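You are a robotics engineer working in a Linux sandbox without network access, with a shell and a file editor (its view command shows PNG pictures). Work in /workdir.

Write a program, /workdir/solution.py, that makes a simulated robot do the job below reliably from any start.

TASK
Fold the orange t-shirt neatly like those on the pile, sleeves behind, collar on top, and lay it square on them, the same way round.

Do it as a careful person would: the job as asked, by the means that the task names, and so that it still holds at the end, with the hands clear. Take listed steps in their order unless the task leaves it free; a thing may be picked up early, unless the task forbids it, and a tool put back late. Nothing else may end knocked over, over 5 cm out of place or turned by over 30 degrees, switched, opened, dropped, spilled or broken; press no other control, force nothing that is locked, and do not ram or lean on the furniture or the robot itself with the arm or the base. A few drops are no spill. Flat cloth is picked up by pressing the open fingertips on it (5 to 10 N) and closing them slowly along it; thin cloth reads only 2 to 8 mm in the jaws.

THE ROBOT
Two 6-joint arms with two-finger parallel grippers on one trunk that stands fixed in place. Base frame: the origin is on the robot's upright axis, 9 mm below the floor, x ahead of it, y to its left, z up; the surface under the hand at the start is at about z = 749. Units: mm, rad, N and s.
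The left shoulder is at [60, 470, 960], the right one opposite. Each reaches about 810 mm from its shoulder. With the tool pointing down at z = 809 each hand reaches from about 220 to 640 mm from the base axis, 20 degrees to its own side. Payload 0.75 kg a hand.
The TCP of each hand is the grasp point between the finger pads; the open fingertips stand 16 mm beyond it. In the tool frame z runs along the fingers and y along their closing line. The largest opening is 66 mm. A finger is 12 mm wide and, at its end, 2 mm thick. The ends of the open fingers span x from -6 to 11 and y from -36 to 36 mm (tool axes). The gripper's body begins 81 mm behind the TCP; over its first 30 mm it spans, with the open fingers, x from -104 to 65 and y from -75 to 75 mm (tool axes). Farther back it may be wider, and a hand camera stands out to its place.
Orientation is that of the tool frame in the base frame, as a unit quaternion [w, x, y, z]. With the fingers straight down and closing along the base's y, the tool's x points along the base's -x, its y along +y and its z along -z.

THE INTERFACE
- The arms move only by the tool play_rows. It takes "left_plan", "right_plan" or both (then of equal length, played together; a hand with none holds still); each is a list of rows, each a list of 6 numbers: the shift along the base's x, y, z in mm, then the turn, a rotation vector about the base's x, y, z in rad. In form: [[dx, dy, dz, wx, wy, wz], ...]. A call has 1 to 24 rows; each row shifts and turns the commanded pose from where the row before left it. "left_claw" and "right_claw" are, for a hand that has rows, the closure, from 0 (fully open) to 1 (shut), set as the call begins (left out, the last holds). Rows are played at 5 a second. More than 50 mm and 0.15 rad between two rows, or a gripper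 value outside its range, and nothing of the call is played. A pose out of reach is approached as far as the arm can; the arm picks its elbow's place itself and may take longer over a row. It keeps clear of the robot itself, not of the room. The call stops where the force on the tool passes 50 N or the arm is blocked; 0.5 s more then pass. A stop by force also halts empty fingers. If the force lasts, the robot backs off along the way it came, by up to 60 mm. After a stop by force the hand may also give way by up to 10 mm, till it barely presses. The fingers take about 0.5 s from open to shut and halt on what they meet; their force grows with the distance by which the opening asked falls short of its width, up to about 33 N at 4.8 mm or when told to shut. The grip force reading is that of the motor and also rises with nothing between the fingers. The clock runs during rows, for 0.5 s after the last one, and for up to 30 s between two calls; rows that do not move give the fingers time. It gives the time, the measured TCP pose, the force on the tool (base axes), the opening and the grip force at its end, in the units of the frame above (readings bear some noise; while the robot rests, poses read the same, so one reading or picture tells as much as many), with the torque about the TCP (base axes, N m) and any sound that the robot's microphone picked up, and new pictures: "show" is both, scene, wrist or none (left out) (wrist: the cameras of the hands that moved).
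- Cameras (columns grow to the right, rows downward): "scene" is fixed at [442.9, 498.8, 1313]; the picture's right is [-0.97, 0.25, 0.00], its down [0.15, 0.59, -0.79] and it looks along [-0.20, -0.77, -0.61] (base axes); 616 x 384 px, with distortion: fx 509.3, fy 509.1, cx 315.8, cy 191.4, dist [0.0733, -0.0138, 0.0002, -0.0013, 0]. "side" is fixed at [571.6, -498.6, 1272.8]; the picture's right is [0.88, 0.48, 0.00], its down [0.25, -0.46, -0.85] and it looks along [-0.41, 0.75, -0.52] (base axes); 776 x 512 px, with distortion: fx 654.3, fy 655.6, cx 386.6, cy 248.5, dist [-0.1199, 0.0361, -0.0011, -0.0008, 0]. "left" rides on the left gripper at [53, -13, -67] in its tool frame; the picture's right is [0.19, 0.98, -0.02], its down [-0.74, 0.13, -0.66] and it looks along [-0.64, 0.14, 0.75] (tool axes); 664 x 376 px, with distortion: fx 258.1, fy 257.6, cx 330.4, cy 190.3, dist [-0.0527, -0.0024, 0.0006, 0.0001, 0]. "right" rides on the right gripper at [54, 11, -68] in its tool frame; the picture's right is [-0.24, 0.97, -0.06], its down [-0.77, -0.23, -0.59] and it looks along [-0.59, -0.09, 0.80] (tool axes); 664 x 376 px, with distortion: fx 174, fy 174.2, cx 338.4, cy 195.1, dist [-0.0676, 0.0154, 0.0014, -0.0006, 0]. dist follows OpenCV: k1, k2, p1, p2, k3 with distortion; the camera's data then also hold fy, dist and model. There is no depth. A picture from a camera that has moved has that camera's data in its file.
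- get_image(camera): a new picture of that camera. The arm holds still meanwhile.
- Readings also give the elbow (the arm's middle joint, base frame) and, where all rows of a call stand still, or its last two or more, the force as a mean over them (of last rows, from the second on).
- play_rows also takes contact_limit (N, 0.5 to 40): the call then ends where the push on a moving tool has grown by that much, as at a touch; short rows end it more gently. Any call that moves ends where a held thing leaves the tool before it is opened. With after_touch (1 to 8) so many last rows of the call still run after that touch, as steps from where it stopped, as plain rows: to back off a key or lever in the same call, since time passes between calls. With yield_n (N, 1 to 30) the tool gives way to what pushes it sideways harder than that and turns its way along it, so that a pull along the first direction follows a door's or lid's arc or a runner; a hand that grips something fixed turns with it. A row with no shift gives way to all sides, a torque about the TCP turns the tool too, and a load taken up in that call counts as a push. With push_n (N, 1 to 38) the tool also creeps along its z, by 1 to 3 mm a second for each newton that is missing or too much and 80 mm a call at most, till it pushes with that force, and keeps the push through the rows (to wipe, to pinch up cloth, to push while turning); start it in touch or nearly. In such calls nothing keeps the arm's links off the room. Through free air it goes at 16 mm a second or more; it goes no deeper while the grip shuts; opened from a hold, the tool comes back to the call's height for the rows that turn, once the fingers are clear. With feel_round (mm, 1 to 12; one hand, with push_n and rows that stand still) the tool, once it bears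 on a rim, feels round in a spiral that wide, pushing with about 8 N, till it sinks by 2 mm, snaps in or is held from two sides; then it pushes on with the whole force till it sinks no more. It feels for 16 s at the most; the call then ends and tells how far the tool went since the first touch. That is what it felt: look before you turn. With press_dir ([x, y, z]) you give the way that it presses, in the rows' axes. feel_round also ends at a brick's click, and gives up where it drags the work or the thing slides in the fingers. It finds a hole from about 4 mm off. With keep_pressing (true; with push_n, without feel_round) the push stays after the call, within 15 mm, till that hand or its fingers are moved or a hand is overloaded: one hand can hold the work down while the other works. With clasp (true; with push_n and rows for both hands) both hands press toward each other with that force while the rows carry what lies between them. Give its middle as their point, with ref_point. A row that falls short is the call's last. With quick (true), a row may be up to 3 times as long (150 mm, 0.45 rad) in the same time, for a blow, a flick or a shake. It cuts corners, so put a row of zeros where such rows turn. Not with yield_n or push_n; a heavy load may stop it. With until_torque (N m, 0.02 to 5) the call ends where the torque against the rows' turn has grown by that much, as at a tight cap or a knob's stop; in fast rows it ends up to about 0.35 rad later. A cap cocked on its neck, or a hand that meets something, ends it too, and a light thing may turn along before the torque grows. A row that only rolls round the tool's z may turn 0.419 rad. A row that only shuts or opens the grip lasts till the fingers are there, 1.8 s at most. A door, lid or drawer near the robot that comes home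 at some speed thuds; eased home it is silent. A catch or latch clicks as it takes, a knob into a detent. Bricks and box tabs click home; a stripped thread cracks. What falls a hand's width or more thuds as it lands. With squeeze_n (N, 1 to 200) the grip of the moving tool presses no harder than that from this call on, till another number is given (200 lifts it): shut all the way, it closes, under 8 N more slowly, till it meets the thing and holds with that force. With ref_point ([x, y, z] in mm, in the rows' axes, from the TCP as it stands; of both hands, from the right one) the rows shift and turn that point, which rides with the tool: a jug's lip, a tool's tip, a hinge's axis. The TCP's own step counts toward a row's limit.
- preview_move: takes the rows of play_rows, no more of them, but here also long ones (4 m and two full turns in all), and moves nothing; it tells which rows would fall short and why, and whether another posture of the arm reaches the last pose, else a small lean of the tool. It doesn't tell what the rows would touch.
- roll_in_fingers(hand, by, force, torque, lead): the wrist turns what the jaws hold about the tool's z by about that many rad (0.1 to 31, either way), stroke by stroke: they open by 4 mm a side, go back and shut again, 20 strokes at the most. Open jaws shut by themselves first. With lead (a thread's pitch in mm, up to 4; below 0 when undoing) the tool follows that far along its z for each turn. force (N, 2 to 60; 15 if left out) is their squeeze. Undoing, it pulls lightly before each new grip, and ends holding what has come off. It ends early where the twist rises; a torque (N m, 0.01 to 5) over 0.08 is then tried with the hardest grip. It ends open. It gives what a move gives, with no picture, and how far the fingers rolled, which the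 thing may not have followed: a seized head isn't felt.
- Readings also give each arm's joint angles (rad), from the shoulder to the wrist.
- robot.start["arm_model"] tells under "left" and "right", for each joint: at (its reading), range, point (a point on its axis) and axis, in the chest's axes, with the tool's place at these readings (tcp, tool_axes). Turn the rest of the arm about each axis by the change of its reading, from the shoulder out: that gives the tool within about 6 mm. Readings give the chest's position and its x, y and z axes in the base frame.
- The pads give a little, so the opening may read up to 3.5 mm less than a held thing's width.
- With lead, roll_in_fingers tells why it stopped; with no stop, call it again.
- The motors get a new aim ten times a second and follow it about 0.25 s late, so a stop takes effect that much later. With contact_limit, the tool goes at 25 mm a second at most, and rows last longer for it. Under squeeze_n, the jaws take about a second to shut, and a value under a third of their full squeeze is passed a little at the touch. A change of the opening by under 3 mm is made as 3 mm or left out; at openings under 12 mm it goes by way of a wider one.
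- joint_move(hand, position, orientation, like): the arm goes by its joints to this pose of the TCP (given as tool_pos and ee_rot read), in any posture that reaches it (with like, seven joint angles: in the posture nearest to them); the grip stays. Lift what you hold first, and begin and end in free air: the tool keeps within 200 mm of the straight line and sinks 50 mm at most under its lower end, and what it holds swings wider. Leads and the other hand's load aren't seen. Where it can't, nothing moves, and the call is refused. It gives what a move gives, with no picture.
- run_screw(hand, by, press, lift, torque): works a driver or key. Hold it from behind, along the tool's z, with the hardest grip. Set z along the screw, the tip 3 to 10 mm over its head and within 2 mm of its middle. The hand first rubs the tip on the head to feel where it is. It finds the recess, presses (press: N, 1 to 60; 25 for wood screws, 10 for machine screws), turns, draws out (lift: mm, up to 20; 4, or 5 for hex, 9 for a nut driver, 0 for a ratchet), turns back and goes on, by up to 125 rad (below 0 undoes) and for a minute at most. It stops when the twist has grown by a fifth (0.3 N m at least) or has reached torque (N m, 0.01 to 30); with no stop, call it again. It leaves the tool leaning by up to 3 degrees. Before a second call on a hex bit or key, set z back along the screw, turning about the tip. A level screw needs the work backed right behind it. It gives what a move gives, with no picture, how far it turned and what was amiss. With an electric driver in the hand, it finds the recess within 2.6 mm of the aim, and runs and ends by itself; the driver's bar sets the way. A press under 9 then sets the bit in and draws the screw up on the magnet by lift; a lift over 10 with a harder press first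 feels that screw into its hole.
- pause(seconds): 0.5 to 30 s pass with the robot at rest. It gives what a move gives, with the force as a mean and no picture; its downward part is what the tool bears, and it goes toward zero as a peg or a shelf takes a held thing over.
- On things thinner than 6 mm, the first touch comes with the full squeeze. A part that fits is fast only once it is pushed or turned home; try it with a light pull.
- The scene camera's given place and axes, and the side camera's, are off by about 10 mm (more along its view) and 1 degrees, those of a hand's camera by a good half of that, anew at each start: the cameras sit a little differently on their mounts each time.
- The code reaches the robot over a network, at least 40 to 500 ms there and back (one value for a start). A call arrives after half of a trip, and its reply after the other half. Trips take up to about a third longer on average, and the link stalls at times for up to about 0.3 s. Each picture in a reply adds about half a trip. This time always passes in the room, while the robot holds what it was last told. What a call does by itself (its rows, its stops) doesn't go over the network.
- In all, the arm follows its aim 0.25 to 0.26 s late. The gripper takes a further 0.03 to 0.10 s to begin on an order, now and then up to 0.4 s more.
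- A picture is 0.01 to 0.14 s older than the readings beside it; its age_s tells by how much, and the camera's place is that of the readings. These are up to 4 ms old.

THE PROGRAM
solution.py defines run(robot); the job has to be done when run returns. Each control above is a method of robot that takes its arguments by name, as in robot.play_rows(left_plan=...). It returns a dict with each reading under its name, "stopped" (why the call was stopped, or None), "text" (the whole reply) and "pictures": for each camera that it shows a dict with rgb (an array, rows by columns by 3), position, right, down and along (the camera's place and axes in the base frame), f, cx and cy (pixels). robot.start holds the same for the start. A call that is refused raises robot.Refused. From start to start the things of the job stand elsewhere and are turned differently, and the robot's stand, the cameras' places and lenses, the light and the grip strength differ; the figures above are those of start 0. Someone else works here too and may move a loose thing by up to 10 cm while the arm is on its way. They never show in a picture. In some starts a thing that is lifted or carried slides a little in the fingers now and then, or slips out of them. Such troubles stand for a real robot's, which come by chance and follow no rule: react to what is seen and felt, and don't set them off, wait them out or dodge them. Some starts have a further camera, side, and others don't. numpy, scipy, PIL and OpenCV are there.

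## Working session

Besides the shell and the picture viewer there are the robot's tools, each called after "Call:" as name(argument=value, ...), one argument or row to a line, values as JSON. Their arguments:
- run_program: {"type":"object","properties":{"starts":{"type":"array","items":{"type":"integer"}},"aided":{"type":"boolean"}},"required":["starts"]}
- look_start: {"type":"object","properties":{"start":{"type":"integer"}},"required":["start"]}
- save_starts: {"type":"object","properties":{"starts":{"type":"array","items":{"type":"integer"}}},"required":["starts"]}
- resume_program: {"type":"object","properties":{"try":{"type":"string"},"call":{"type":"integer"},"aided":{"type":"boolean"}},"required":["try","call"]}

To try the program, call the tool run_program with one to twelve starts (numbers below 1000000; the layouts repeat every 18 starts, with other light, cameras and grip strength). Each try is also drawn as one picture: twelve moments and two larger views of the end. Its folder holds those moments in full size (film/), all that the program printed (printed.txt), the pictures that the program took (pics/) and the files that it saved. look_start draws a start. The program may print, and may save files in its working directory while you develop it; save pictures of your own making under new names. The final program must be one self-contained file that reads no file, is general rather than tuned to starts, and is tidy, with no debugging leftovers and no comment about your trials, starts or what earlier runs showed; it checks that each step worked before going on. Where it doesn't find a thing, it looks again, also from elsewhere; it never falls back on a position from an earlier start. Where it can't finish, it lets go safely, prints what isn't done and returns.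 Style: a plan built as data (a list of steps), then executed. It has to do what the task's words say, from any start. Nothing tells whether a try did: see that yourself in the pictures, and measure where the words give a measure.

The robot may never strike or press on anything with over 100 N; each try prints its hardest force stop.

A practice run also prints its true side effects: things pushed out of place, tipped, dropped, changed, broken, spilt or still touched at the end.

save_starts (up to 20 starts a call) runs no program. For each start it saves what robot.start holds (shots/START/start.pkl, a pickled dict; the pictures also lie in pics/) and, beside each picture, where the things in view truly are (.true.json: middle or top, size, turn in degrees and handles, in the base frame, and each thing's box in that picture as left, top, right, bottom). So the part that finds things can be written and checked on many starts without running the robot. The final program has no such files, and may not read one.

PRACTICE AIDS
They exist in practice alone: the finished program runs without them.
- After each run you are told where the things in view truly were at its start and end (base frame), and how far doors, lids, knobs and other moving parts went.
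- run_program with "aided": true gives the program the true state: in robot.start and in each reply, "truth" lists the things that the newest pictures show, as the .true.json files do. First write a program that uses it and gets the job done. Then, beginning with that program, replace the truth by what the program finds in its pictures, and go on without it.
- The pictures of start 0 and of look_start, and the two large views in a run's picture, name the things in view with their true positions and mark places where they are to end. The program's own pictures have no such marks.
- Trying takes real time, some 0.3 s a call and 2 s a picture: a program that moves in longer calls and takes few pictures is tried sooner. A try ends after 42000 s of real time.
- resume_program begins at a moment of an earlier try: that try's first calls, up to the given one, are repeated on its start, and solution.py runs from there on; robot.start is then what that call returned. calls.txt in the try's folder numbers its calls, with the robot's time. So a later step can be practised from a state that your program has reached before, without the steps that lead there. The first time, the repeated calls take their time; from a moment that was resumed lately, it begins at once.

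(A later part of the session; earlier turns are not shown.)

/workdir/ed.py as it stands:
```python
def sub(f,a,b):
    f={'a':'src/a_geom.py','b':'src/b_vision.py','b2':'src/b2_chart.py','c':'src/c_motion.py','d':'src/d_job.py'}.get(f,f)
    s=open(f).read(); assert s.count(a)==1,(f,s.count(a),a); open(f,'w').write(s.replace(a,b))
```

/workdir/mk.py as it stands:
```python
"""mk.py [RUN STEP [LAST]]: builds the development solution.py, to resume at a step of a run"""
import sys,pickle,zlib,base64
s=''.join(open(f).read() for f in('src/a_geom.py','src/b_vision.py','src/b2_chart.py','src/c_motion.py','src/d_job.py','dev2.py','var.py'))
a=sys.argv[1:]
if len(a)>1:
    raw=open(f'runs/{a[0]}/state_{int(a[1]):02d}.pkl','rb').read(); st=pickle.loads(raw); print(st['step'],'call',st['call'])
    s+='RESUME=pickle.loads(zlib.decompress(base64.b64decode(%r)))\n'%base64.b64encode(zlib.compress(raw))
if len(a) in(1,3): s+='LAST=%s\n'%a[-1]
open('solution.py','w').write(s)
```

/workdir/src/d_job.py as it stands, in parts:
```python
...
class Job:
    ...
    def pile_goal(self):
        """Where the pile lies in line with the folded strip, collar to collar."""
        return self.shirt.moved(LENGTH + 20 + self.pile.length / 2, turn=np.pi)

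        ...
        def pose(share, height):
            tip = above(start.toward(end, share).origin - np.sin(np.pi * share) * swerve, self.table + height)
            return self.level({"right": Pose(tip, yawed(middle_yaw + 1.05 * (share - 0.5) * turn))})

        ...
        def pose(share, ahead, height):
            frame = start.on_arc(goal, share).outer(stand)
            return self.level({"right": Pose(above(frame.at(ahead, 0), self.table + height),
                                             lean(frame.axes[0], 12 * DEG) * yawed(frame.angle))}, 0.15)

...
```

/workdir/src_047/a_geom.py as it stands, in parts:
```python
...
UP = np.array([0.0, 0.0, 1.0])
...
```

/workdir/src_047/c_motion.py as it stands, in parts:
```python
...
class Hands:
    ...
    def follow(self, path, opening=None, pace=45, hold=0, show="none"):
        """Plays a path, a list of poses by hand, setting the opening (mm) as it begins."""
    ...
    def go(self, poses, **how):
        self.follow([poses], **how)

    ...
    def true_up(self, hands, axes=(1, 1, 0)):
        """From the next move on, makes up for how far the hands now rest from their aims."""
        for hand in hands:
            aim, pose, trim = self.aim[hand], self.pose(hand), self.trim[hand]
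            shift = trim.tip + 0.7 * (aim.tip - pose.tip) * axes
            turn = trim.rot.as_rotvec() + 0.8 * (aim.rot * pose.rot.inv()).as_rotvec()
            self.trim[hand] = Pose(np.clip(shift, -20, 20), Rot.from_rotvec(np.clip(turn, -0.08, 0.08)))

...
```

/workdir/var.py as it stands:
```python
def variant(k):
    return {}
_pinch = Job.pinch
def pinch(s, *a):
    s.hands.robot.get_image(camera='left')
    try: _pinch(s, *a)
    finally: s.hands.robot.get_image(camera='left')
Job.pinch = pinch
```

```bash
cd /workdir && cat src/a_geom.py src/b_vision.py src/b2_chart.py; cat mock2.py
```

```text
"""Folds the orange t-shirt like those on the pile and lays it square on them."""
import re
from collections import Counter, namedtuple
from contextlib import suppress

import cv2
import numpy as np
from scipy import ndimage
from scipy.interpolate import PchipInterpolator
from scipy.optimize import least_squares
from scipy.spatial.transform import Rotation as Rot

HANDS = ("left", "right")
CAMERAS = ("left", "right", "scene")
SIDE = {"left": 1, "right": -1}
TIP = 16.0                  # fingertips beyond the TCP, mm
JAW = 66.0                  # largest opening, mm
NEAREST = 276.0             # least x at which a hand on the table clears the robot's stand, mm
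STAND_TOP = 833.0           # height of that stand, mm
DEG = np.pi / 180
UP = np.array([0.0, 0.0, 1.0])
DOWN = Rot.from_matrix(np.diag([-1.0, 1.0, -1.0]))

Pose = namedtuple("Pose", "tip rot")        # fingertips' middle and tool axes


class Failed(Exception):
    """A step did not work."""


# ---------------------------------------------------------------- geometry

def unit(angle):
    return np.array([np.cos(angle), np.sin(angle)])


def wrap(angle):
    return (angle + np.pi) % (2 * np.pi) - np.pi


def heading(v):
    return np.arctan2(v[1], v[0])


def normed(v):
    return v / (np.linalg.norm(v) + 1e-9)


def above(place, z):
    return np.array([place[0], place[1], z], float)


def yawed(angle):
    """Fingers straight down, the hand's camera looking toward this heading."""
    return Rot.from_rotvec(angle * UP) * DOWN


def lean(direction, angle):
    """The turn that swings downward fingers toward a level direction."""
    return Rot.from_rotvec(angle * normed(np.array([direction[1], -direction[0], 0.0])))


class Frame:
    """A frame in the table's plane: u runs along its heading, v to the left of it."""

    def __init__(self, origin, angle):
        self.origin, self.angle = np.array(origin, float), angle
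        self.axes = np.array([unit(angle), unit(angle + np.pi / 2)])

    def at(self, u, v):
        return self.origin + np.array([u, v]) @ self.axes

    def local(self, points):
        return (np.asarray(points) - self.origin) @ self.axes.T

    def moved(self, u, v=0.0, turn=0.0):
        return Frame(self.at(u, v), self.angle + turn)

    def toward(self, other, share):
        return Frame(self.origin + share * (other.origin - self.origin),
                     self.angle + share * wrap(other.angle - self.angle))

    def on_arc(self, other, share):
        turn, chord = wrap(other.angle - self.angle), other.origin - self.origin
        way = share * np.linalg.norm(chord) * unit(heading(chord) + (share - 1) * turn / 2)
        return Frame(self.origin + way, self.angle + share * turn)

    def inner(self, other):
        """Another frame in this one's axes."""
        return Frame(self.local(other.origin), wrap(other.angle - self.angle))

    def outer(self, inner):
        return self.moved(*inner.origin, inner.angle)

    def near(self, other, mm, degrees):
        return (np.linalg.norm(other.origin - self.origin) < mm
                and abs(wrap(other.angle - self.angle)) < degrees * DEG)


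def curve(keys):
    """Key rows, from the first on, with a smoothly fitting row between each two."""
    return PchipInterpolator(np.arange(len(keys)), np.array(keys, float))(np.arange(1, 2 * len(keys) - 1) / 2)


def outline_distance(polygon, points):
    """Signed distance of points from a clockwise polygon, positive outside."""
    edge = np.roll(polygon, -1, 0) - polygon
    rel = points[:, None] - polygon
    along = np.clip((rel * edge).sum(2) / (edge * edge).sum(1), 0, 1)
    gap = rel - along[..., None] * edge
    k = (gap * gap).sum(2).argmin(1)
    gap, edge = gap[np.arange(len(points)), k], edge[k]
    return np.linalg.norm(gap, axis=1) * np.sign(edge[:, 0] * gap[:, 1] - edge[:, 1] * gap[:, 0])


# ---------------------------------------------------------------- arms

class Arm:
    """One arm's reach, and how far its readings and its camera are off."""

    # Joint zeros (deg), sag at shoulder and wrist (deg), shift of the tool (mm),
    # shift (mm) and turn (deg) of the camera on its bracket.
    SPREAD = np.array([0.7, 0.7, 0.7, 2.5, 2.5, 2.5, 0.4, 0.4, 4, 4, 4, 6, 6, 8, 0.35, 0.35, 0.35])

    def __init__(self, start, hand):
        model = start["arm_model"][hand]
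        joints = np.array(model["point"]) + start["chest position"]
        self.shoulder = joints[1]
        self.upper = np.linalg.norm(joints[3] - joints[1])
        self.fore = np.linalg.norm(joints[5] - joints[3])
        self.hand = np.linalg.norm(np.array(model["tcp"]) - model["point"][5]) + TIP
        self.home = self.joint_effects(read_pose(start, hand))
        self.errors = np.zeros(len(self.SPREAD))

    def wrist(self, pose):
        """The wrist's place, from the shoulder."""
        return pose.tip - self.hand * pose.rot.apply(UP) - self.shoulder

    def upper_arm_slope(self, wrist):
        span = np.linalg.norm(wrist)
        cosine = (self.upper ** 2 + span ** 2 - self.fore ** 2) / (2 * self.upper * span)
        return np.arcsin(wrist[2] / span) + np.arccos(np.clip(cosine, -1, 1))

    def reaches(self, pose):
        wrist = self.wrist(pose)
        return (np.linalg.norm(wrist) < 0.95 * (self.upper + self.fore)
                and self.upper_arm_slope(wrist) > 11 * DEG)

    def within_reach(self, pose, askew=1.0):
        """The pose, leaned outward no more than the reach needs; the less askew, the more about the closing line."""
        if self.reaches(pose):
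            return pose
        fingers, away = pose.rot.apply(UP), pose.tip - self.shoulder
        farthest = lean(away, np.interp(away[2], (-180, -80), (43, 75)) * DEG).apply(-UP)
        axis, closing = normed(np.cross(fingers, farthest)), pose.rot.apply([0, 1, 0])
        axis = normed(askew * axis + (1 - askew) * (closing @ axis) * closing)
        for angle in np.linspace(0, np.arccos(min(1, fingers @ farthest)), 40):
            leaned = Pose(pose.tip, Rot.from_rotvec(angle * axis) * pose.rot)
            if self.reaches(leaned):
                break
        return leaned

    def nearest_on_table(self, place):
        """The place nearest to this one at which the fingers can press on the table."""
        way = np.maximum(place, (NEAREST, -np.inf)) - self.shoulder[:2]
        return self.shoulder[:2] + min(1, 685 / np.linalg.norm(way)) * way

    def spell(self, pose):
        """A pose as place, lean and heading, the heading within half a turn of the arm's."""
        fingers = pose.rot.apply(UP)
        tilt = lean(fingers, np.arccos(np.clip(-fingers[2], -1, 1)))
        azimuth = heading(self.wrist(pose))
        yaw = heading((tilt.inv() * pose.rot).apply([-1, 0, 0]))
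        return np.r_[pose.tip, tilt.as_rotvec(), azimuth + wrap(yaw - azimuth)]

    def joint_effects(self, pose):
        """The tool's turn and shift for a degree of each joint zero and of each sag."""
        wrist, tool = self.wrist(pose), pose.rot.apply(UP)
        out, slope = normed(wrist * [1, 1, 0]), self.upper_arm_slope(wrist)
        elbow = self.upper * (np.cos(slope) * out + np.sin(slope) * UP)
        fore, pitch = normed(wrist - elbow), np.cross(UP, out)
        axes = np.array([UP, pitch, pitch, fore, normed(np.cross(fore, tool)), tool,
                         pitch * (wrist @ out - 450) / 400, np.cross(UP, tool)])
        pivots = np.array([0 * UP, 0 * UP, elbow, wrist, wrist, wrist, 0 * UP, wrist])
        return axes * DEG, np.cross(axes, pose.tip - self.shoulder - pivots) * DEG

    def offset(self, effects):
        """The turn and the shift that lead from the read pose to the true one."""
        joints = self.errors[:8] + [0, 0, 0, 0, 0, 0, 0.6, 0.7]
        return (Rot.from_rotvec(joints @ effects[0]),
                joints @ (effects[1] - self.home[1]) + self.errors[8:11])

    def true_pose(self, read):
        turn, shift = self.offset(self.joint_effects(read))
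        return Pose(read.tip + shift, turn * read.rot)

    def as_read(self, true):
        turn, shift = self.offset(self.joint_effects(true))
        return Pose(true.tip - shift, turn.inv() * true.rot)


def read_pose(reply, hand):
    w, x, y, z = reply[hand + "_ee_rot"]
    rot = Rot.from_quat([x, y, z, w])
    return Pose(np.array(reply[hand + "_tool_pos"]) + TIP * rot.apply(UP), rot)


# ---------------------------------------------------------------- pictures

def disc(size):
    return cv2.getStructuringElement(cv2.MORPH_ELLIPSE, (size, size))


def orange_mask(rgb):
    r, g, b = cv2.split(cv2.GaussianBlur(rgb.astype(np.float32), (0, 0), 1.0))
    warm, red = (r - b) / (r + b + 16), (r - g) / (r + g + 16)
    hue = (g - b) / np.maximum(r - b, 1)
    core = (warm > 0.36) & (red > 0.14) & (hue > 0.2) & (r > 50)
    if core.sum() < 100:
        return core
    mask = (warm > 0.62 * np.percentile(warm[core], 70)) & (red > 0.08) & (hue > 0.1)
    return ndimage.binary_opening(mask, np.ones((3, 3)))


def packet_mask(rgb):
    """The folded orange shirt, with the print on its front and without slivers of wooden floor."""
    mask = ndimage.binary_fill_holes(ndimage.binary_closing(orange_mask(rgb), disc(5)))
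    mask = ndimage.binary_opening(mask, disc(13)).astype(np.uint8)
    for contour in cv2.findContours(mask, cv2.RETR_EXTERNAL, cv2.CHAIN_APPROX_SIMPLE)[0]:
        cv2.fillConvexPoly(mask, cv2.convexHull(contour), 1)
    return mask > 0


def tints(rgb):
    """The colour channels as shares of the pale table's."""
    rgb = cv2.GaussianBlur(rgb.astype(np.float32), (0, 0), 1.0)
    pixels = rgb[::4, ::4].reshape(-1, 3)
    paleness = pixels.min(1)
    return cv2.split(rgb / (1 + np.median(pixels[paleness >= np.percentile(paleness, 85)], axis=0)))


def pile_mask(rgb):
    r, g, b = tints(rgb)
    cool = np.maximum(g, b)
    return ((cool - r) / (cool + r + 0.08) > 0.13) & (b > 1.15 * r)


def dark_mask(rgb):
    """The robot's own parts with the gleams on them, and shadows too deep to see into."""
    dark = (np.max(tints(rgb), axis=0) < 0.3).astype(np.uint8)
    dark = cv2.morphologyEx(dark, cv2.MORPH_CLOSE, disc(45))
    return ndimage.binary_dilation(dark, iterations=2)


class View:
    """One picture, with what is needed to lay its pixels out on a level plane."""

    def __init__(self, name, picture, errors, arm=None, read=None):
        self.name, self.picture, self.rgb = name, picture, picture["rgb"]
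        self.arm, self.read = arm, read
        self.place = np.array(picture["position"], float)
        self.axes = np.array([picture["right"], picture["down"], picture["along"]], float)
        self.effects = arm.joint_effects(read) if arm else None
        self.errors = errors        # this picture's own shift (mm) and turn (deg)

    def camera(self):
        """The camera's corrected place and axes."""
        place, turn = self.place + self.errors[:3], Rot.from_rotvec(self.errors[3:] * DEG)
        if self.arm:
            tool_turn, shift = self.arm.offset(self.effects)
            bracket = self.read.rot.apply(self.arm.errors[11:].reshape(2, 3))
            place = self.read.tip + shift + tool_turn.apply(place + bracket[0] - self.read.tip)
            turn = turn * tool_turn * Rot.from_rotvec(bracket[1] * DEG)
        return place, turn.apply(self.axes)

    def distort(self, x, y):
        """Pixels of rays (x, y, 1), and the lens' stretch there."""
        p = self.picture
        k1, k2, p1, p2, k3 = p.get("dist", np.zeros(5))
        r2 = x * x + y * y
        gain = 1 + r2 * (k1 + r2 * (k2 + r2 * k3))
        col = p["cx"] + p["f"] * (x * gain + 2 * p1 * x * y + p2 * (r2 + 2 * x * x))
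        row = p["cy"] + p.get("fy", p["f"]) * (y * gain + 2 * p2 * x * y + p1 * (r2 + 2 * y * y))
        return np.stack([col, row], -1), 1 + r2 * (3 * k1 + r2 * (5 * k2 + 7 * r2 * k3))

    def rays(self, pixels):
        """Rays through pixels in the camera's axes, without those beyond the lens' range."""
        ray = np.zeros((len(pixels), 2))
        for _ in range(40):
            seen, stretch = self.distort(*ray.T)
            ray += (pixels - seen) / (self.picture["f"] * np.maximum(stretch, 1)[:, None])
            ray = np.clip(ray, -5, 5)
        return np.c_[ray, np.ones(len(ray))][np.linalg.norm(pixels - seen, axis=1) < 0.3]

    def on_plane(self, rays, z):
        """Where rays meet the plane at height z, and how far from the camera that is."""
        place, axes = self.camera()
        way = rays @ axes
        way = way * ((z - place[2]) / np.minimum(way[:, 2], -1e-3))[:, None]
        return place[:2] + way[:, :2], np.linalg.norm(way, axis=1)

    def pixels(self, points):
        """The pixels of points, and which of them the picture covers."""
        place, axes = self.camera()
        x, y, depth = np.moveaxis((points - place) @ axes.T, -1, 0)
        x, y = x / np.maximum(depth, 1), y / np.maximum(depth, 1)
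        pixels, stretch = self.distort(x, y)
        inside = ((pixels > 1) & (pixels < np.array(self.rgb.shape[1::-1]) - 2)).all(-1)
        return pixels, inside & (depth > 1) & (stretch > 0.2) & (x * x + y * y < 6)

    def from_above(self, image, places, z, unseen):
        """An image's values at places on the plane at height z."""
        pixels, covered = self.pixels(np.dstack([places, np.full(places.shape[:2], z)]))
        return np.where(covered, cv2.remap(image, pixels.astype(np.float32), None, cv2.INTER_NEAREST), unseen)

    def blobs_near(self, mask, z, centre, radius):
        """The parts of a mask that lie near a place on the plane."""
        labels, count = ndimage.label(mask)
        kept = np.zeros_like(mask)
        for label in np.flatnonzero(np.bincount(labels.ravel())[1:] > 150) + 1:
            rays = self.rays(np.argwhere(labels == label)[::25, ::-1])
            places = self.on_plane(rays, z)[0]
            if len(rays) and np.median(np.linalg.norm(places - centre, axis=1)) < radius:
                kept |= labels == label
        return kept

    def edge_rays(self, mask, every=3):
        """Rays through the mask's outline where it borders on the pale table."""
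        contours = cv2.findContours(mask.astype(np.uint8), cv2.RETR_EXTERNAL, cv2.CHAIN_APPROX_NONE)[0]
        contours = [c[:, 0].astype(float) for c in contours if len(c) > 40]
        if not contours:
            return np.zeros((0, 3))
        points, tangents = (np.vstack([ndimage.gaussian_filter1d(c, width, 0, order, mode="wrap")
                                       for c in contours])[::every] for width, order in ((1, 0), (2.5, 1)))
        normals = tangents[:, ::-1] * [-1, 1] / (np.linalg.norm(tangents, axis=1)[:, None] + 1e-9)
        steps = np.arange(-4, 5.1, 0.5)
        across = (points[:, None] + steps[:, None] * normals[:, None]).astype(np.float32)
        colours = cv2.remap(cv2.GaussianBlur(self.rgb.astype(np.float32), (0, 0), 0.7),
                            across, None, cv2.INTER_LINEAR)
        inner, outer = colours[:, :2].mean(1), colours[:, -2:].mean(1)
        pale = (outer > inner * [0.5, 0.9, 1.4] + [0, 0, 6]).all(1)
        rise = (colours[..., 2] - inner[:, 2:]) / np.maximum(outer - inner, 1)[:, 2:]
        shift = steps[-1] + 0.25 - 0.5 * np.clip((rise - 0.2) / 0.4, 0, 1).sum(1)
        rays = self.rays((points + shift[:, None] * normals)[pale])
        return rays[rays @ self.axes[:, 2] < -0.3 * np.linalg.norm(rays, axis=1)]


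# ---------------------------------------------------------------- the flat shirt

# Half the cut of a t-shirt as (u from the hem, v from the middle), mm; it is scaled to what is seen.
CUT = {"hem": (0, 166.5), "armpit": (261, 164.4), "cuff": (246, 206.5), "sleeve": (346, 252.5),
       "shoulder": (407.5, 135), "yoke": (433.5, 63.5), "collar": (444, 50.5), "nape": (434, 28)}
LENGTH = CUT["nape"][0]


def shirt_outline(scale):
    half = np.array(list(CUT.values())) * scale
    return np.vstack([half, half[::-1] * [1, -1]])


def place_shirt(points, scale, guesses, fold=1000.0):
    """Matches edge points with a shirt whose side beyond v = fold is folded in.

    Gives its frame, where that fold lies at the hem and at the nape, and the mean miss in mm."""
    points, outline = points[::max(1, len(points) // 250)], shirt_outline(scale)

    def misses(x):
        local = Frame(x[:2], x[2] * DEG).local(points)
        beyond_fold = local[:, 1] - np.interp(local[:, 0], (0, LENGTH), x[3:])
        return np.r_[np.maximum(outline_distance(outline, local), beyond_fold), 0.02 * (x[3:] - fold)]

    best = min((least_squares(misses, np.r_[guess.origin, guess.angle / DEG, fold, fold], loss="soft_l1",
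                              f_scale=4, max_nfev=60) for guess in guesses), key=lambda fit: fit.cost)
    return Frame(best.x[:2], wrap(best.x[2] * DEG)), best.x[3:], np.abs(best.fun).mean()


def calibrate(arms, sightings, frame, z):
    """Fits the shirt's place, height and size together with the arms' and cameras' errors.

    sightings pairs each view with the rays through the flat shirt's outline in it."""
    shirt = np.zeros(6)
    start = np.r_[frame.origin, frame.angle, z, 1, 1]
    everything = range(len(sightings))
    blocks = [(shirt, np.array([50, 50, 0.2, 30, 0.03, 0.02]), everything)]
    blocks += [(arm.errors, Arm.SPREAD, [k for k in everything if sightings[k][0].arm is arm])
               for arm in arms]
    blocks += [(view.errors, np.repeat([0.5, 0.1] if view.arm else [10, 0.8], 3), [k])
               for k, (view, _) in enumerate(sightings)]
    unknowns = [(values, i, spread[i], seen_in) for values, spread, seen_in in blocks
                for i in range(len(values))]
    first = np.cumsum([0] + [len(rays) for _, rays in sightings])

    def current():
        x, y, angle, height, size, breadth = start + shirt
        return Frame((x, y), angle), height, size * np.array([1, breadth])

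    def misses(k):
        place, height, scale = current()
        points, distance = sightings[k][0].on_plane(sightings[k][1], height)
        return outline_distance(shirt_outline(scale), place.local(points)) * 300 / distance

    for tolerance in (30, 20, 12, 8, 5, 3, 2, 2):
        miss = np.concatenate([misses(k) for k in everything])
        slopes = np.zeros((len(miss), len(unknowns)))
        for column, (values, i, spread, seen_in) in enumerate(unknowns):
            values[i] += 1e-3 * spread
            for k in seen_in:
                rows = slice(first[k], first[k + 1])
                slopes[rows, column] = (misses(k) - miss[rows]) / 1e-3
            values[i] -= 1e-3 * spread
        weighted = slopes.T / (1.5 * (tolerance ** 2 + miss ** 2))
        prior = np.array([values[i] / spread for values, i, spread, _ in unknowns])
        step = np.linalg.solve(weighted @ slopes + np.eye(len(unknowns)), weighted @ miss + prior)
        for (values, i, spread, _), change in zip(unknowns, step):
            values[i] -= change * spread
    return (*current(), [np.median(np.abs(misses(k))) for k in everything])


# ---------------------------------------------------------------- things on the table

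CELL = 2.0                  # mm
GRID = np.stack(np.meshgrid(np.arange(120, 900, CELL), np.arange(-760, 560, CELL), indexing="ij"), -1)

Patch = namedtuple("Patch", "cells edge middle colour heights")
Box = namedtuple("Box", "frame length width")       # the frame lies in its middle


def chart(views, colour, heights):
    """For each cell of GRID: 1 where all views allow the colour at these heights, else 0; NaN if unseen."""
    shares, blurs = [], []
    for view in views:
        kinds = np.where(ndimage.binary_fill_holes(colour(view.rgb)), 2, dark_mask(view.rgb)).astype(np.uint8)
        seen = np.min([view.from_above(kinds, GRID, z, 1) for z in heights], axis=0)
        cloth, known = (cv2.GaussianBlur(cells.astype(float), (0, 0), 1.5) for cells in (seen == 2, seen != 1))
        place = view.camera()[0]
        drop = place[2] - heights[0]
        shares.append(np.where(known > 0.6, cloth / (known + 1e-9), np.nan))
        blurs.append(np.where(known > 0.6, drop + ((GRID - place[:2]) ** 2).sum(2) / drop, np.inf))
    return np.fmin.reduce(np.where(blurs <= 1.8 * np.min(blurs, axis=0), shares, np.nan))


def large_parts(cells):
    labels = ndimage.label(cells)[0]
    return [labels == 1 + k for k in np.flatnonzero(np.bincount(labels.ravel())[1:] * CELL ** 2 > 90 ** 2)]


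def bare_table(shares):
    """The cells of a chart that lack its colour, but for prints and seams on the cloth."""
    return sum(large_parts(ndimage.binary_opening(shares <= 0.5, iterations=3)), np.zeros(shares.shape)) > 0


def find_patches(views, colour, heights):
    """The garments of one colour that the views show."""
    shares = chart(views, colour, heights)
    table, patches = bare_table(shares), []
    cloth = ndimage.binary_fill_holes(ndimage.binary_closing(shares > 0.5, iterations=5)) & ~table
    for cells in large_parts(ndimage.binary_opening(cloth, iterations=2)):
        rim = (cells & ndimage.binary_dilation(table)) | (table & ndimage.binary_dilation(cells))
        if rim.sum() > 150:
            patches.append(Patch(cells, GRID[rim], GRID[cells].mean(0), colour, heights))
    return patches


def has_moved(patch, views):
    """Whether the table now shows well inside a patch, and its cloth well outside."""
    shares, away = chart(views, patch.colour, patch.heights), ndimage.distance_transform_edt(~patch.cells) * CELL
    bared = bare_table(shares) & ndimage.binary_erosion(patch.cells, iterations=6)
    covered = (shares > 0.5) & (away > 12) & (away < 100)
    note("moved?", bared.sum() / patch.cells.sum() * 100, covered.sum() / patch.cells.sum() * 100)
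    return min(bared.sum(), covered.sum()) > 0.025 * patch.cells.sum()


def fit_box(patch, toward):
    """The rectangle along a patch's edge, headed as nearly this way as its sides allow."""
    middle, size, angle = cv2.minAreaRect(GRID[patch.cells].astype(np.float32))
    quarters = round(wrap(toward - angle * DEG) / (np.pi / 2))
    first = np.r_[middle, angle + 90 * quarters, np.roll(size, quarters)]

    def misses(x):
        beyond = np.abs(Frame(x[:2], x[2] * DEG).local(patch.edge)) - x[3:] / 2
        return np.r_[beyond.max(1), 0.1 * (x - first)]

    x = least_squares(misses, first, loss="soft_l1", f_scale=2).x
    return Box(Frame(x[:2], wrap(x[2] * DEG)), x[3], x[4])


def misfit(box, other):
    """The most by which a box differs from another, in size or in the place of an edge's middle."""
    shift, growth = other.frame.local(box.frame.origin), np.array([box.length - other.length, box.width - other.width])
    return max(*np.abs(growth), *(np.abs(shift) + np.abs(growth) / 2))


def pushing_stand(box, goal):
    """Where two fingers stand, in a box's axes and facing it, whose push takes it along an arc into goal."""
    step = box.frame.inner(goal)
    lever = (box.length ** 2 + box.width ** 2) / 14 * step.angle / (1 + np.linalg.norm(step.origin))
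    thrust = Frame((0, 0), heading(step.origin) - step.angle / 2).moved(0, -np.clip(lever, -55, 55))
    rays = unit(np.arange(360) * DEG).T
    rim = rays / np.linalg.norm(2 * rays / (box.length, box.width), 8, axis=1)[:, None]
    along, across = thrust.local(rim).T
    near = np.linalg.norm(rim - rim[np.argmin(np.where(along < 0, np.abs(across), np.inf))], axis=1) < JAW / 2
    right, left = rim[near][np.argsort(across[near])[[0, -1]]]
    return Frame((left + right) / 2, heading(left - right) - np.pi / 2)


def side_edges(patch, frame, u):
    """How far a patch reaches to the left (1) and to the right (-1) of a frame's axis, at u."""
    along, across = frame.local(GRID[patch.cells]).T
    cuts = [across[np.abs(along - at) < CELL] for at in u + np.arange(-8, 9, 4)]
    if not all(map(len, cuts)):
        raise Failed("there is no cloth where it is to be gripped")
    return {side: np.median([np.max(side * cut) for cut in cuts]) for side in (1, -1)}


def orange_across(view, frame, v, z):
    """Where a view allows orange cloth at height z, at each v on a few lines across a frame's origin."""
    places = frame.origin + np.stack(np.meshgrid(np.arange(-12, 13, 4), v, indexing="ij"), -1) @ frame.axes
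    return view.from_above(ndimage.binary_fill_holes(orange_mask(view.rgb)).astype(np.uint8), places, z, 1) > 0


def edge_offset(view, frame, side, z):
    """How far beyond a frame's origin the shirt's edge lies on one side; 0 if it doesn't show near there."""
    outward = np.arange(-30, 31)
    edge = np.median(np.where(orange_across(view, frame, side * outward, z), outward, outward[0]).max(1))
    return edge if outward[0] < edge < outward[-1] else 0


def hem_offset(views, frame, z):
    """How far left of a frame's origin a lifted strip's trailing end lies; 0 if its edges don't show."""
    v = np.arange(-150, 151, 2)
    bare = ~np.all([orange_across(view, frame, v, z) for view in views], axis=0)
    left, right = (np.percentile(np.where(bare & (side * v > 20), side * v, 999).min(1), 30) for side in (1, -1))
    return (left - right) / 2 if 120 < left + right < 200 else 0


def collar_marks(view, box, z):
    """How much seam shows in the middle of a folded shirt's front end, and of its rear end."""
    u, v = np.meshgrid(np.arange(-80, -10, 1.5) + box.length / 2, np.arange(-60, 61, 1.5), indexing="ij")
    grey = np.log(8 + cv2.GaussianBlur(view.rgb.astype(np.float32).mean(2), (0, 0), 0.7))
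    grey[~ndimage.binary_fill_holes(pile_mask(view.rgb))] = np.nan
    marks = []
    for end in (1, -1):
        top = view.from_above(grey, box.frame.origin + np.stack([end * u, v], -1) @ box.frame.axes, z, np.nan)
        marks.append(np.nanmean(np.abs(ndimage.gaussian_laplace(top, 2.5))[4:-4, 4:-4]))
    return marks


"""dry run: a kinematic robot and ideal patches"""
import sys,os,pickle,numpy as np
from mock import Mock
from util import start,truth
n=int(sys.argv[1]); st=start(n); T=truth(n); st['truth']=list(T.values()); src=open('solution.py').read(); os.makedirs('/tmp/mock',exist_ok=True); os.chdir('/tmp/mock')
exec(compile(src,'/workdir/solution.py','exec'))
o=T['orange t-shirt']; oc=np.array(o['own_corners'])[:,:2]; hem=(oc[0]+oc[1])/2
c=np.array(T['folded blue kids t-shirt']['corners'])[:,:2]; c=c[np.argsort(c[:,0])]; PF=Frame(c.mean(0),heading(c[2:].mean(0)-c[:2].mean(0)))
def patch(f,poly,colour,h):
    m=np.zeros(GRID.shape[:2],'u1'); cv2.fillPoly(m,[((f.origin+poly@f.axes-GRID[0,0])/CELL)[:,::-1].round().astype('i4')],1); m=m>0
    return Patch(m,GRID[m&~ndimage.binary_erosion(m)],GRID[m].mean(0),colour,h)
R=np.array([(1,1),(1,-1),(-1,-1),(-1,1)])*[107,88]
def find_patches(views,colour,h):
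    j=JOB[0]; k=STEP[0]
    if colour is pile_mask or h[0]-j.table>40: return [patch(j.pile.frame if j.pile else PF,R,colour,h)]
    P=shirt_outline(1); P[:,1]=np.clip(P[:,1],-88 if k>=5 else -999,88 if k>=3 else 999)
    return [patch(j.shirt,P,colour,h)]
def has_moved(*a): return False
def collar_marks(*a): return 2.,1.
def measure(j): j.shirt=Frame(hem,heading(np.array(o['neck'][:2])-hem)); j.table=730.; j.cloth=j.spot(hem,orange_mask,FLAT,999)
Job.measure_shirt=measure
REC=[]; _r=Hands.rows_to
def rec(s,poses,pace):
    rows=_r(s,poses,pace); REC.extend((STEP[0],h,[round(float(x),3) for x in np.r_[s.sent[h].tip,s.sent[h].rot.as_quat()]]) for h in poses); return rows
Hands.rows_to=rec
run(Mock(st)); pickle.dump(REC,open('rec.pkl','wb')); os.system("grep -E '^#|RISK' log.txt | grep -E 'STEP|RISK|TROUB|VAR'")
```

```bash
cd /workdir && ls runs | tail -30; cat t_fetch.py; python t_fetch.py 049 | tail -40
```

```text
047_start47
047_start48
047_start50
047_start51
047_start53
048_start37
048_start38
048_start41
048_start43
048_start45
048_start48
048_start51
048_start57
048_start62
048_start64
048_start65
048_start67
049_start54
049_start55
049_start56
049_start58
049_start59
049_start60
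049_start61
049_start63
049_start66
049_start68
049_start70
049_start71
050_start61
import glob,re,sys,numpy as np
R=[]
for d in sorted(sum((glob.glob(f'runs/{r}_*/log.txt') for r in sys.argv[1:]),[])):
    L=open(d).read().split('STEP slide the pile within')
    if len(L)<2: continue
    L=L[1]; p=re.search(r'# pile Box\((\S+),(\S+) (\S+)°',L); f=re.search(r'# fetched Box\((\S+),(\S+) (\S+)° \S+ \[(.*?)\] (\S+)',L)
    F=re.findall(r'fetch_pile\S* r .*?err \[(.*?)\].*?Fz (\S+)',L)
    R.append([float(f[3])-float(f[5])-float(p[3]),*map(float,f[4].split()),float(f[5]),float(F[-3][1]),float(F[-2][1]),float(F[-2][0].split()[2])])
R=np.array(R); np.set_printoptions(suppress=True,precision=1,linewidth=200); print('turn du dv dang F0 F1 ez'); print(R.mean(0),R.std(0)); print(R[np.argsort(R[:,3])][[0,1,2,3,4,5,-3,-2,-1]]); print(np.polyfit(R[:,0],R[:,3],1)*[100,1])
turn du dv dang F0 F1 ez
[37.8 -2.9 -4.6 -2.   4.5  4.4  3.6] [24.3  2.8  6.3  3.4  0.7  1.   1.3]
[[ 46.7  -8.2 -24.  -12.4   3.3   2.    7. ]
 [ 33.5  -2.4  -6.5  -2.8   4.    5.    3.3]
 [ 18.3  -1.2  -0.1  -2.5   4.6   4.3   2.1]
 [-20.7  -2.6   0.5  -2.2   3.1   3.2   4.2]
 [ 25.   -2.5  -2.6  -2.2   4.8   5.5   2.5]
 [ 63.1  -2.6  -0.8  -1.3   4.6   4.9   4. ]
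 [ 51.6   1.2  -3.3  -0.3   5.3   5.8   3. ]
 [ 55.   -4.   -0.8   0.4   5.    3.7   3.6]
 [ 31.5  -7.5  -2.4   2.2   4.7   4.    4.7]]
[ 0.3 -2.1]
```

```bash
cd /workdir && for d in runs/049_start71 runs/049_start70 runs/049_start54 runs/049_start60; do echo $d; grep -E 'fetch_pile|fetched' $d/log.txt | cut -c1-190 | head -16; done
```

```text
runs/049_start71
78 swing<hover<fetch_pile l t 176.2 aim [ 300.  280. 1047.] err [1.2 0.5 5.7] rot [ 0.5 -0.9  0.5] z [   0.    0. -100.] q [ -3.  89. -30.] Fz -2.6 w 66.0   1033
78 swing<hover<fetch_pile r t 176.2 aim [ 313. -417.  852.] err [ 0.7  6.6 12.3] rot [-1.8 -0.6  0.3] z [   0.    0. -100.] q [-3. 50. 25.] Fz 1.9 w 66.0   1033
79 fetch_pile<attempt r t 178.8 aim [ 313. -417.  766.] err [ 2.3  2.1 15.8] rot [-0.6 -0.2 -0.1] z [   0.    0. -100.] q [-1. 30. 22.] Fz 3.3 w 66.0   1036
80 fetch_pile<attempt<execu r t 182.9 aim [357. -83. 766.] err [  2.8 -10.6   7. ] rot [-0.1 -0.5 -1.2] z [   0.    0. -100.] q [-0. 52. 13.] Fz 2.0 w 66.0   1049
81 fetch_pile<attempt r t 184.3 aim [357. -83. 867.] err [ 0.8 -8.6 -7.1] rot [-1.1  0.2 -1. ] z [   0.    0. -100.] q [-0. 67. 13.] Fz -3.0 w 66.0   1054
# fetched Box(361,-126 26.1° 209x167) [ -8.2 -24. ] -12.4 @82 t186
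83 swing<hover<fetch_pile l t 189.3 aim [ 300.  280. 1047.] err [1.2 0.5 5.7] rot [ 0.5 -0.9  0.5] z [   0.    0. -100.] q [ -3.  89. -30.] Fz -2.2 w 66.0   1060
83 swing<hover<fetch_pile r t 189.3 aim [ 366. -124.  852.] err [ 3.4  2.1 11.1] rot [-1.5 -1.3  0.5] z [   0.    0. -100.] q [-2. 64. 23.] Fz 1.3 w 66.0   1060
84 fetch_pile<attempt r t 191.9 aim [ 366. -124.  766.] err [-0.3  3.6 11.7] rot [-0.6 -0.3 -0.3] z [   0.    0. -100.] q [-1. 51. 24.] Fz 2.1 w 66.0   1063
85 fetch_pile<attempt<execu r t 194.3 aim [350. -82. 766.] err [ 2.7 -6.   6. ] rot [-0.5 -0.2 -1.4] z [   0.    0. -100.] q [-0. 53. 15.] Fz 2.3 w 66.0   1072
86 fetch_pile<attempt r t 195.7 aim [350. -82. 867.] err [ 0.5 -3.6 -6.5] rot [-1.4  0.7 -0.9] z [   0.    0. -100.] q [-0. 68. 15.] Fz -3.2 w 66.0   1077
# fetched Box(359,-119 28.0° 210x166) [ -5.9 -17.1] -10.5 @87 t198
88 swing<hover<fetch_pile l t 200.5 aim [ 300.  280. 1047.] err [1.2 0.5 5.7] rot [ 0.5 -0.9  0.5] z [   0.    0. -100.] q [ -3.  89. -30.] Fz -2.3 w 66.0   1083
88 swing<hover<fetch_pile r t 200.5 aim [ 363. -117.  852.] err [0.8 4.5 9.6] rot [-1.5 -1.2  0.6] z [   0.    0. -100.] q [-2. 64. 23.] Fz 1.6 w 66.0   1083
89 fetch_pile<attempt r t 203.2 aim [ 363. -117.  766.] err [1.4 0.4 9.9] rot [-0.4 -0.5 -0.5] z [   0.    0. -100.] q [-1. 51. 23.] Fz 2.0 w 66.0   1086
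90 fetch_pile<attempt<execu r t 205.7 aim [350. -82. 766.] err [ 2.8 -8.5  7.2] rot [-0.2 -0.2 -1.2] z [   0.    0. -100.] q [-0. 53. 15.] Fz 1.4 w 66.0   1096
runs/049_start70
53 swing<hover<fetch_pile l t 118.2 aim [ 300.  280. 1038.] err [-0.4  3.8  4.1] rot [-0.6  1.7  0.4] z [   0.    0. -100.] q [  0.  88. -31.] Fz -3.9 w 66.1   643
53 swing<hover<fetch_pile r t 118.2 aim [ 375. -517.  843.] err [-0.2  0.7  7.1] rot [ 0.1 -0.9  0.1] z [   0.    0. -100.] q [ 4. 52.  8.] Fz 3.1 w 66.1   643
54 fetch_pile<attempt r t 120.4 aim [ 375. -517.  757.] err [ 0.  -0.3  8.6] rot [-0.2 -0.2 -0. ] z [   0.    0. -100.] q [ 4. 37.  9.] Fz 5.3 w 65.8   646
55 fetch_pile<attempt<execu r t 124.3 aim [353. -76. 757.] err [  2.8 -10.8   3. ] rot [-0.2  0.6 -1.3] z [   0.    0. -100.] q [ 4. 57. 16.] Fz 5.8 w 65.8   660
56 fetch_pile<attempt r t 125.5 aim [353. -76. 858.] err [ -5.   -8.6 -14.3] rot [-1.2  1.5 -0.4] z [   0.    0. -100.] q [ 4. 70. 16.] Fz -3.4 w 66.1   664
# fetched Box(352,-100 37.1° 213x171) [ 1.2 -3.3] -0.3 @57 t127
runs/049_start54
53 swing<hover<fetch_pile l t 131.3 aim [ 300.  280. 1049.] err [-2.7  3.6  1.3] rot [-0.2  1.8  0.6] z [   0.    0. -100.] q [  1.  91. -29.] Fz -3.0 w 65.5   685
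53 swing<hover<fetch_pile r t 131.3 aim [ 371. -444.  854.] err [-2.1  3.5  9.4] rot [ 0.6 -0.8  0.2] z [   0.    0. -100.] q [-1. 53. 35.] Fz 1.5 w 66.1   685
54 fetch_pile<attempt r t 133.8 aim [ 371. -444.  768.] err [ 1.1  0.8 10.8] rot [ 0.3 -0.7  0.2] z [   0.    0. -100.] q [-1. 36. 35.] Fz 4.9 w 66.1   688
55 fetch_pile<attempt<execu r t 137.8 aim [356. -75. 768.] err [  3.5 -11.6   3.7] rot [-0.1  1.4 -1.3] z [   0.    0. -100.] q [-0. 58. 12.] Fz 4.4 w 65.9   704
56 fetch_pile<attempt r t 139.2 aim [356. -75. 869.] err [ -0.2  -9.7 -11.8] rot [-1.4  2.3 -0.3] z [   0.    0. -100.] q [-0. 72. 12.] Fz -2.4 w 66.1   710
# fetched Box(357,-100 36.6° 213x174) [ 2.  -5.9] -1.0 @57 t141
runs/049_start60
53 swing<hover<fetch_pile l t 138.2 aim [ 300.  280. 1048.] err [0.2 1.4 0.8] rot [-0.6  1.7  0.6] z [   0.    0. -100.] q [ -0.  91. -31.] Fz -2.6 w 65.9   719
53 swing<hover<fetch_pile r t 138.2 aim [ 414. -425.  853.] err [-1.7 -2.   7.9] rot [ 1.3  0.8 -0.1] z [   0.    0. -100.] q [  2.  58. -54.] Fz 1.8 w 65.7   719
54 fetch_pile<attempt r t 141.1 aim [ 414. -425.  767.] err [ 2.6 -0.9 10.1] rot [ 0.3  0.2 -0.3] z [   0.    0. -100.] q [  1.  43. -52.] Fz 3.1 w 65.7   722
55 fetch_pile<attempt<execu r t 145.1 aim [346. -73. 767.] err [ 2.7 -8.9  4.2] rot [-0.5 -0.4 -0.2] z [   0.    0. -100.] q [-0. 58. 17.] Fz 3.2 w 65.7   734
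56 fetch_pile<attempt r t 146.5 aim [346. -73. 868.] err [ -0.1  -6.7 -11.4] rot [-1.7  0.6 -0.1] z [   0.    0. -100.] q [-0. 72. 17.] Fz -3.2 w 65.7   738
# fetched Box(343,-95 34.1° 213x173) [-2.6  0.5] -2.2 @57 t148
```

```bash
cd /workdir && python - <<'E'
from ed import sub
sub('d','''        self.hands.go(pose(0, 19), pace=20)
        self.pile = self.pile._replace(frame=self.pile_goal())
        self.hands.follow([pose(share, 19) for share in np.linspace(0, 1, 9)[1:]], pace=30)
''','''        self.hands.go(pose(0, 19), pace=20)
        self.hands.true_up(["right"], UP)
        self.pile = self.pile._replace(frame=self.pile_goal())
        self.hands.follow([pose(share, 24) for share in np.linspace(0, 1, 9)], pace=30)
''')
sub('d','self.pile_goal(), 28, 10)','self.pile_goal(), 30, 12)')
E
printf 'def variant(k):\n    return {}\n' > var.py
cat >> mock2.py <<'E'
E
sed -i 's/^def collar_marks/def edge_offset(*a): return 0\ndef collar_marks/' mock2.py
python mk.py && python mock2.py 5
```

```text
# VAR {'layout': 5}
# STEP measure the shirt @0 t0
# STEP measure the pile @0 t0
# STEP turn the shirt crosswise @2 t4
# STEP fold in the near side @10 t20
   RISK right [463. -78. 778.] [  6.  76. -51.] True 5.2
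   RISK left [529. 193. 797.] [-6. 83. 62.] True 4.6
   RISK right [473. -78. 768.] [  8.  74. -52.] True 9.6
   RISK left [543. 194. 772.] [-7. 78. 63.] True 10.4
   RISK right [479. -78. 757.] [ 10.  72. -53.] True 13.0
   RISK left [547. 194. 745.] [-8. 75. 64.] True 14.1
   RISK right [481. -78. 745.] [ 11.  69. -54.] True 16.7
   RISK left [569. 194. 755.] [-6. 71. 64.] True 14.5
   RISK right [503. -77. 755.] [  8.  67. -54.] True 16.9
# STEP draw the shirt nearer @22 t38
# STEP fold in the far side @30 t50
# STEP turn the collar toward the robot @42 t68
# STEP make room for the pile @49 t82
# STEP slide the pile within reach of both hands @56 t95
# STEP fold the shirt in half on the pile @63 t110
   RISK right [548. -59. 738.] [  11.   52. -166.] True 18.1
   RISK right [548. -59. 775.] [  13.   57. -154.] True 17.1
# STEP pat the shirt flat @77 t142
# STEP slide the pile back to its place @82 t161
The orange shirt lies folded on the pile.
```

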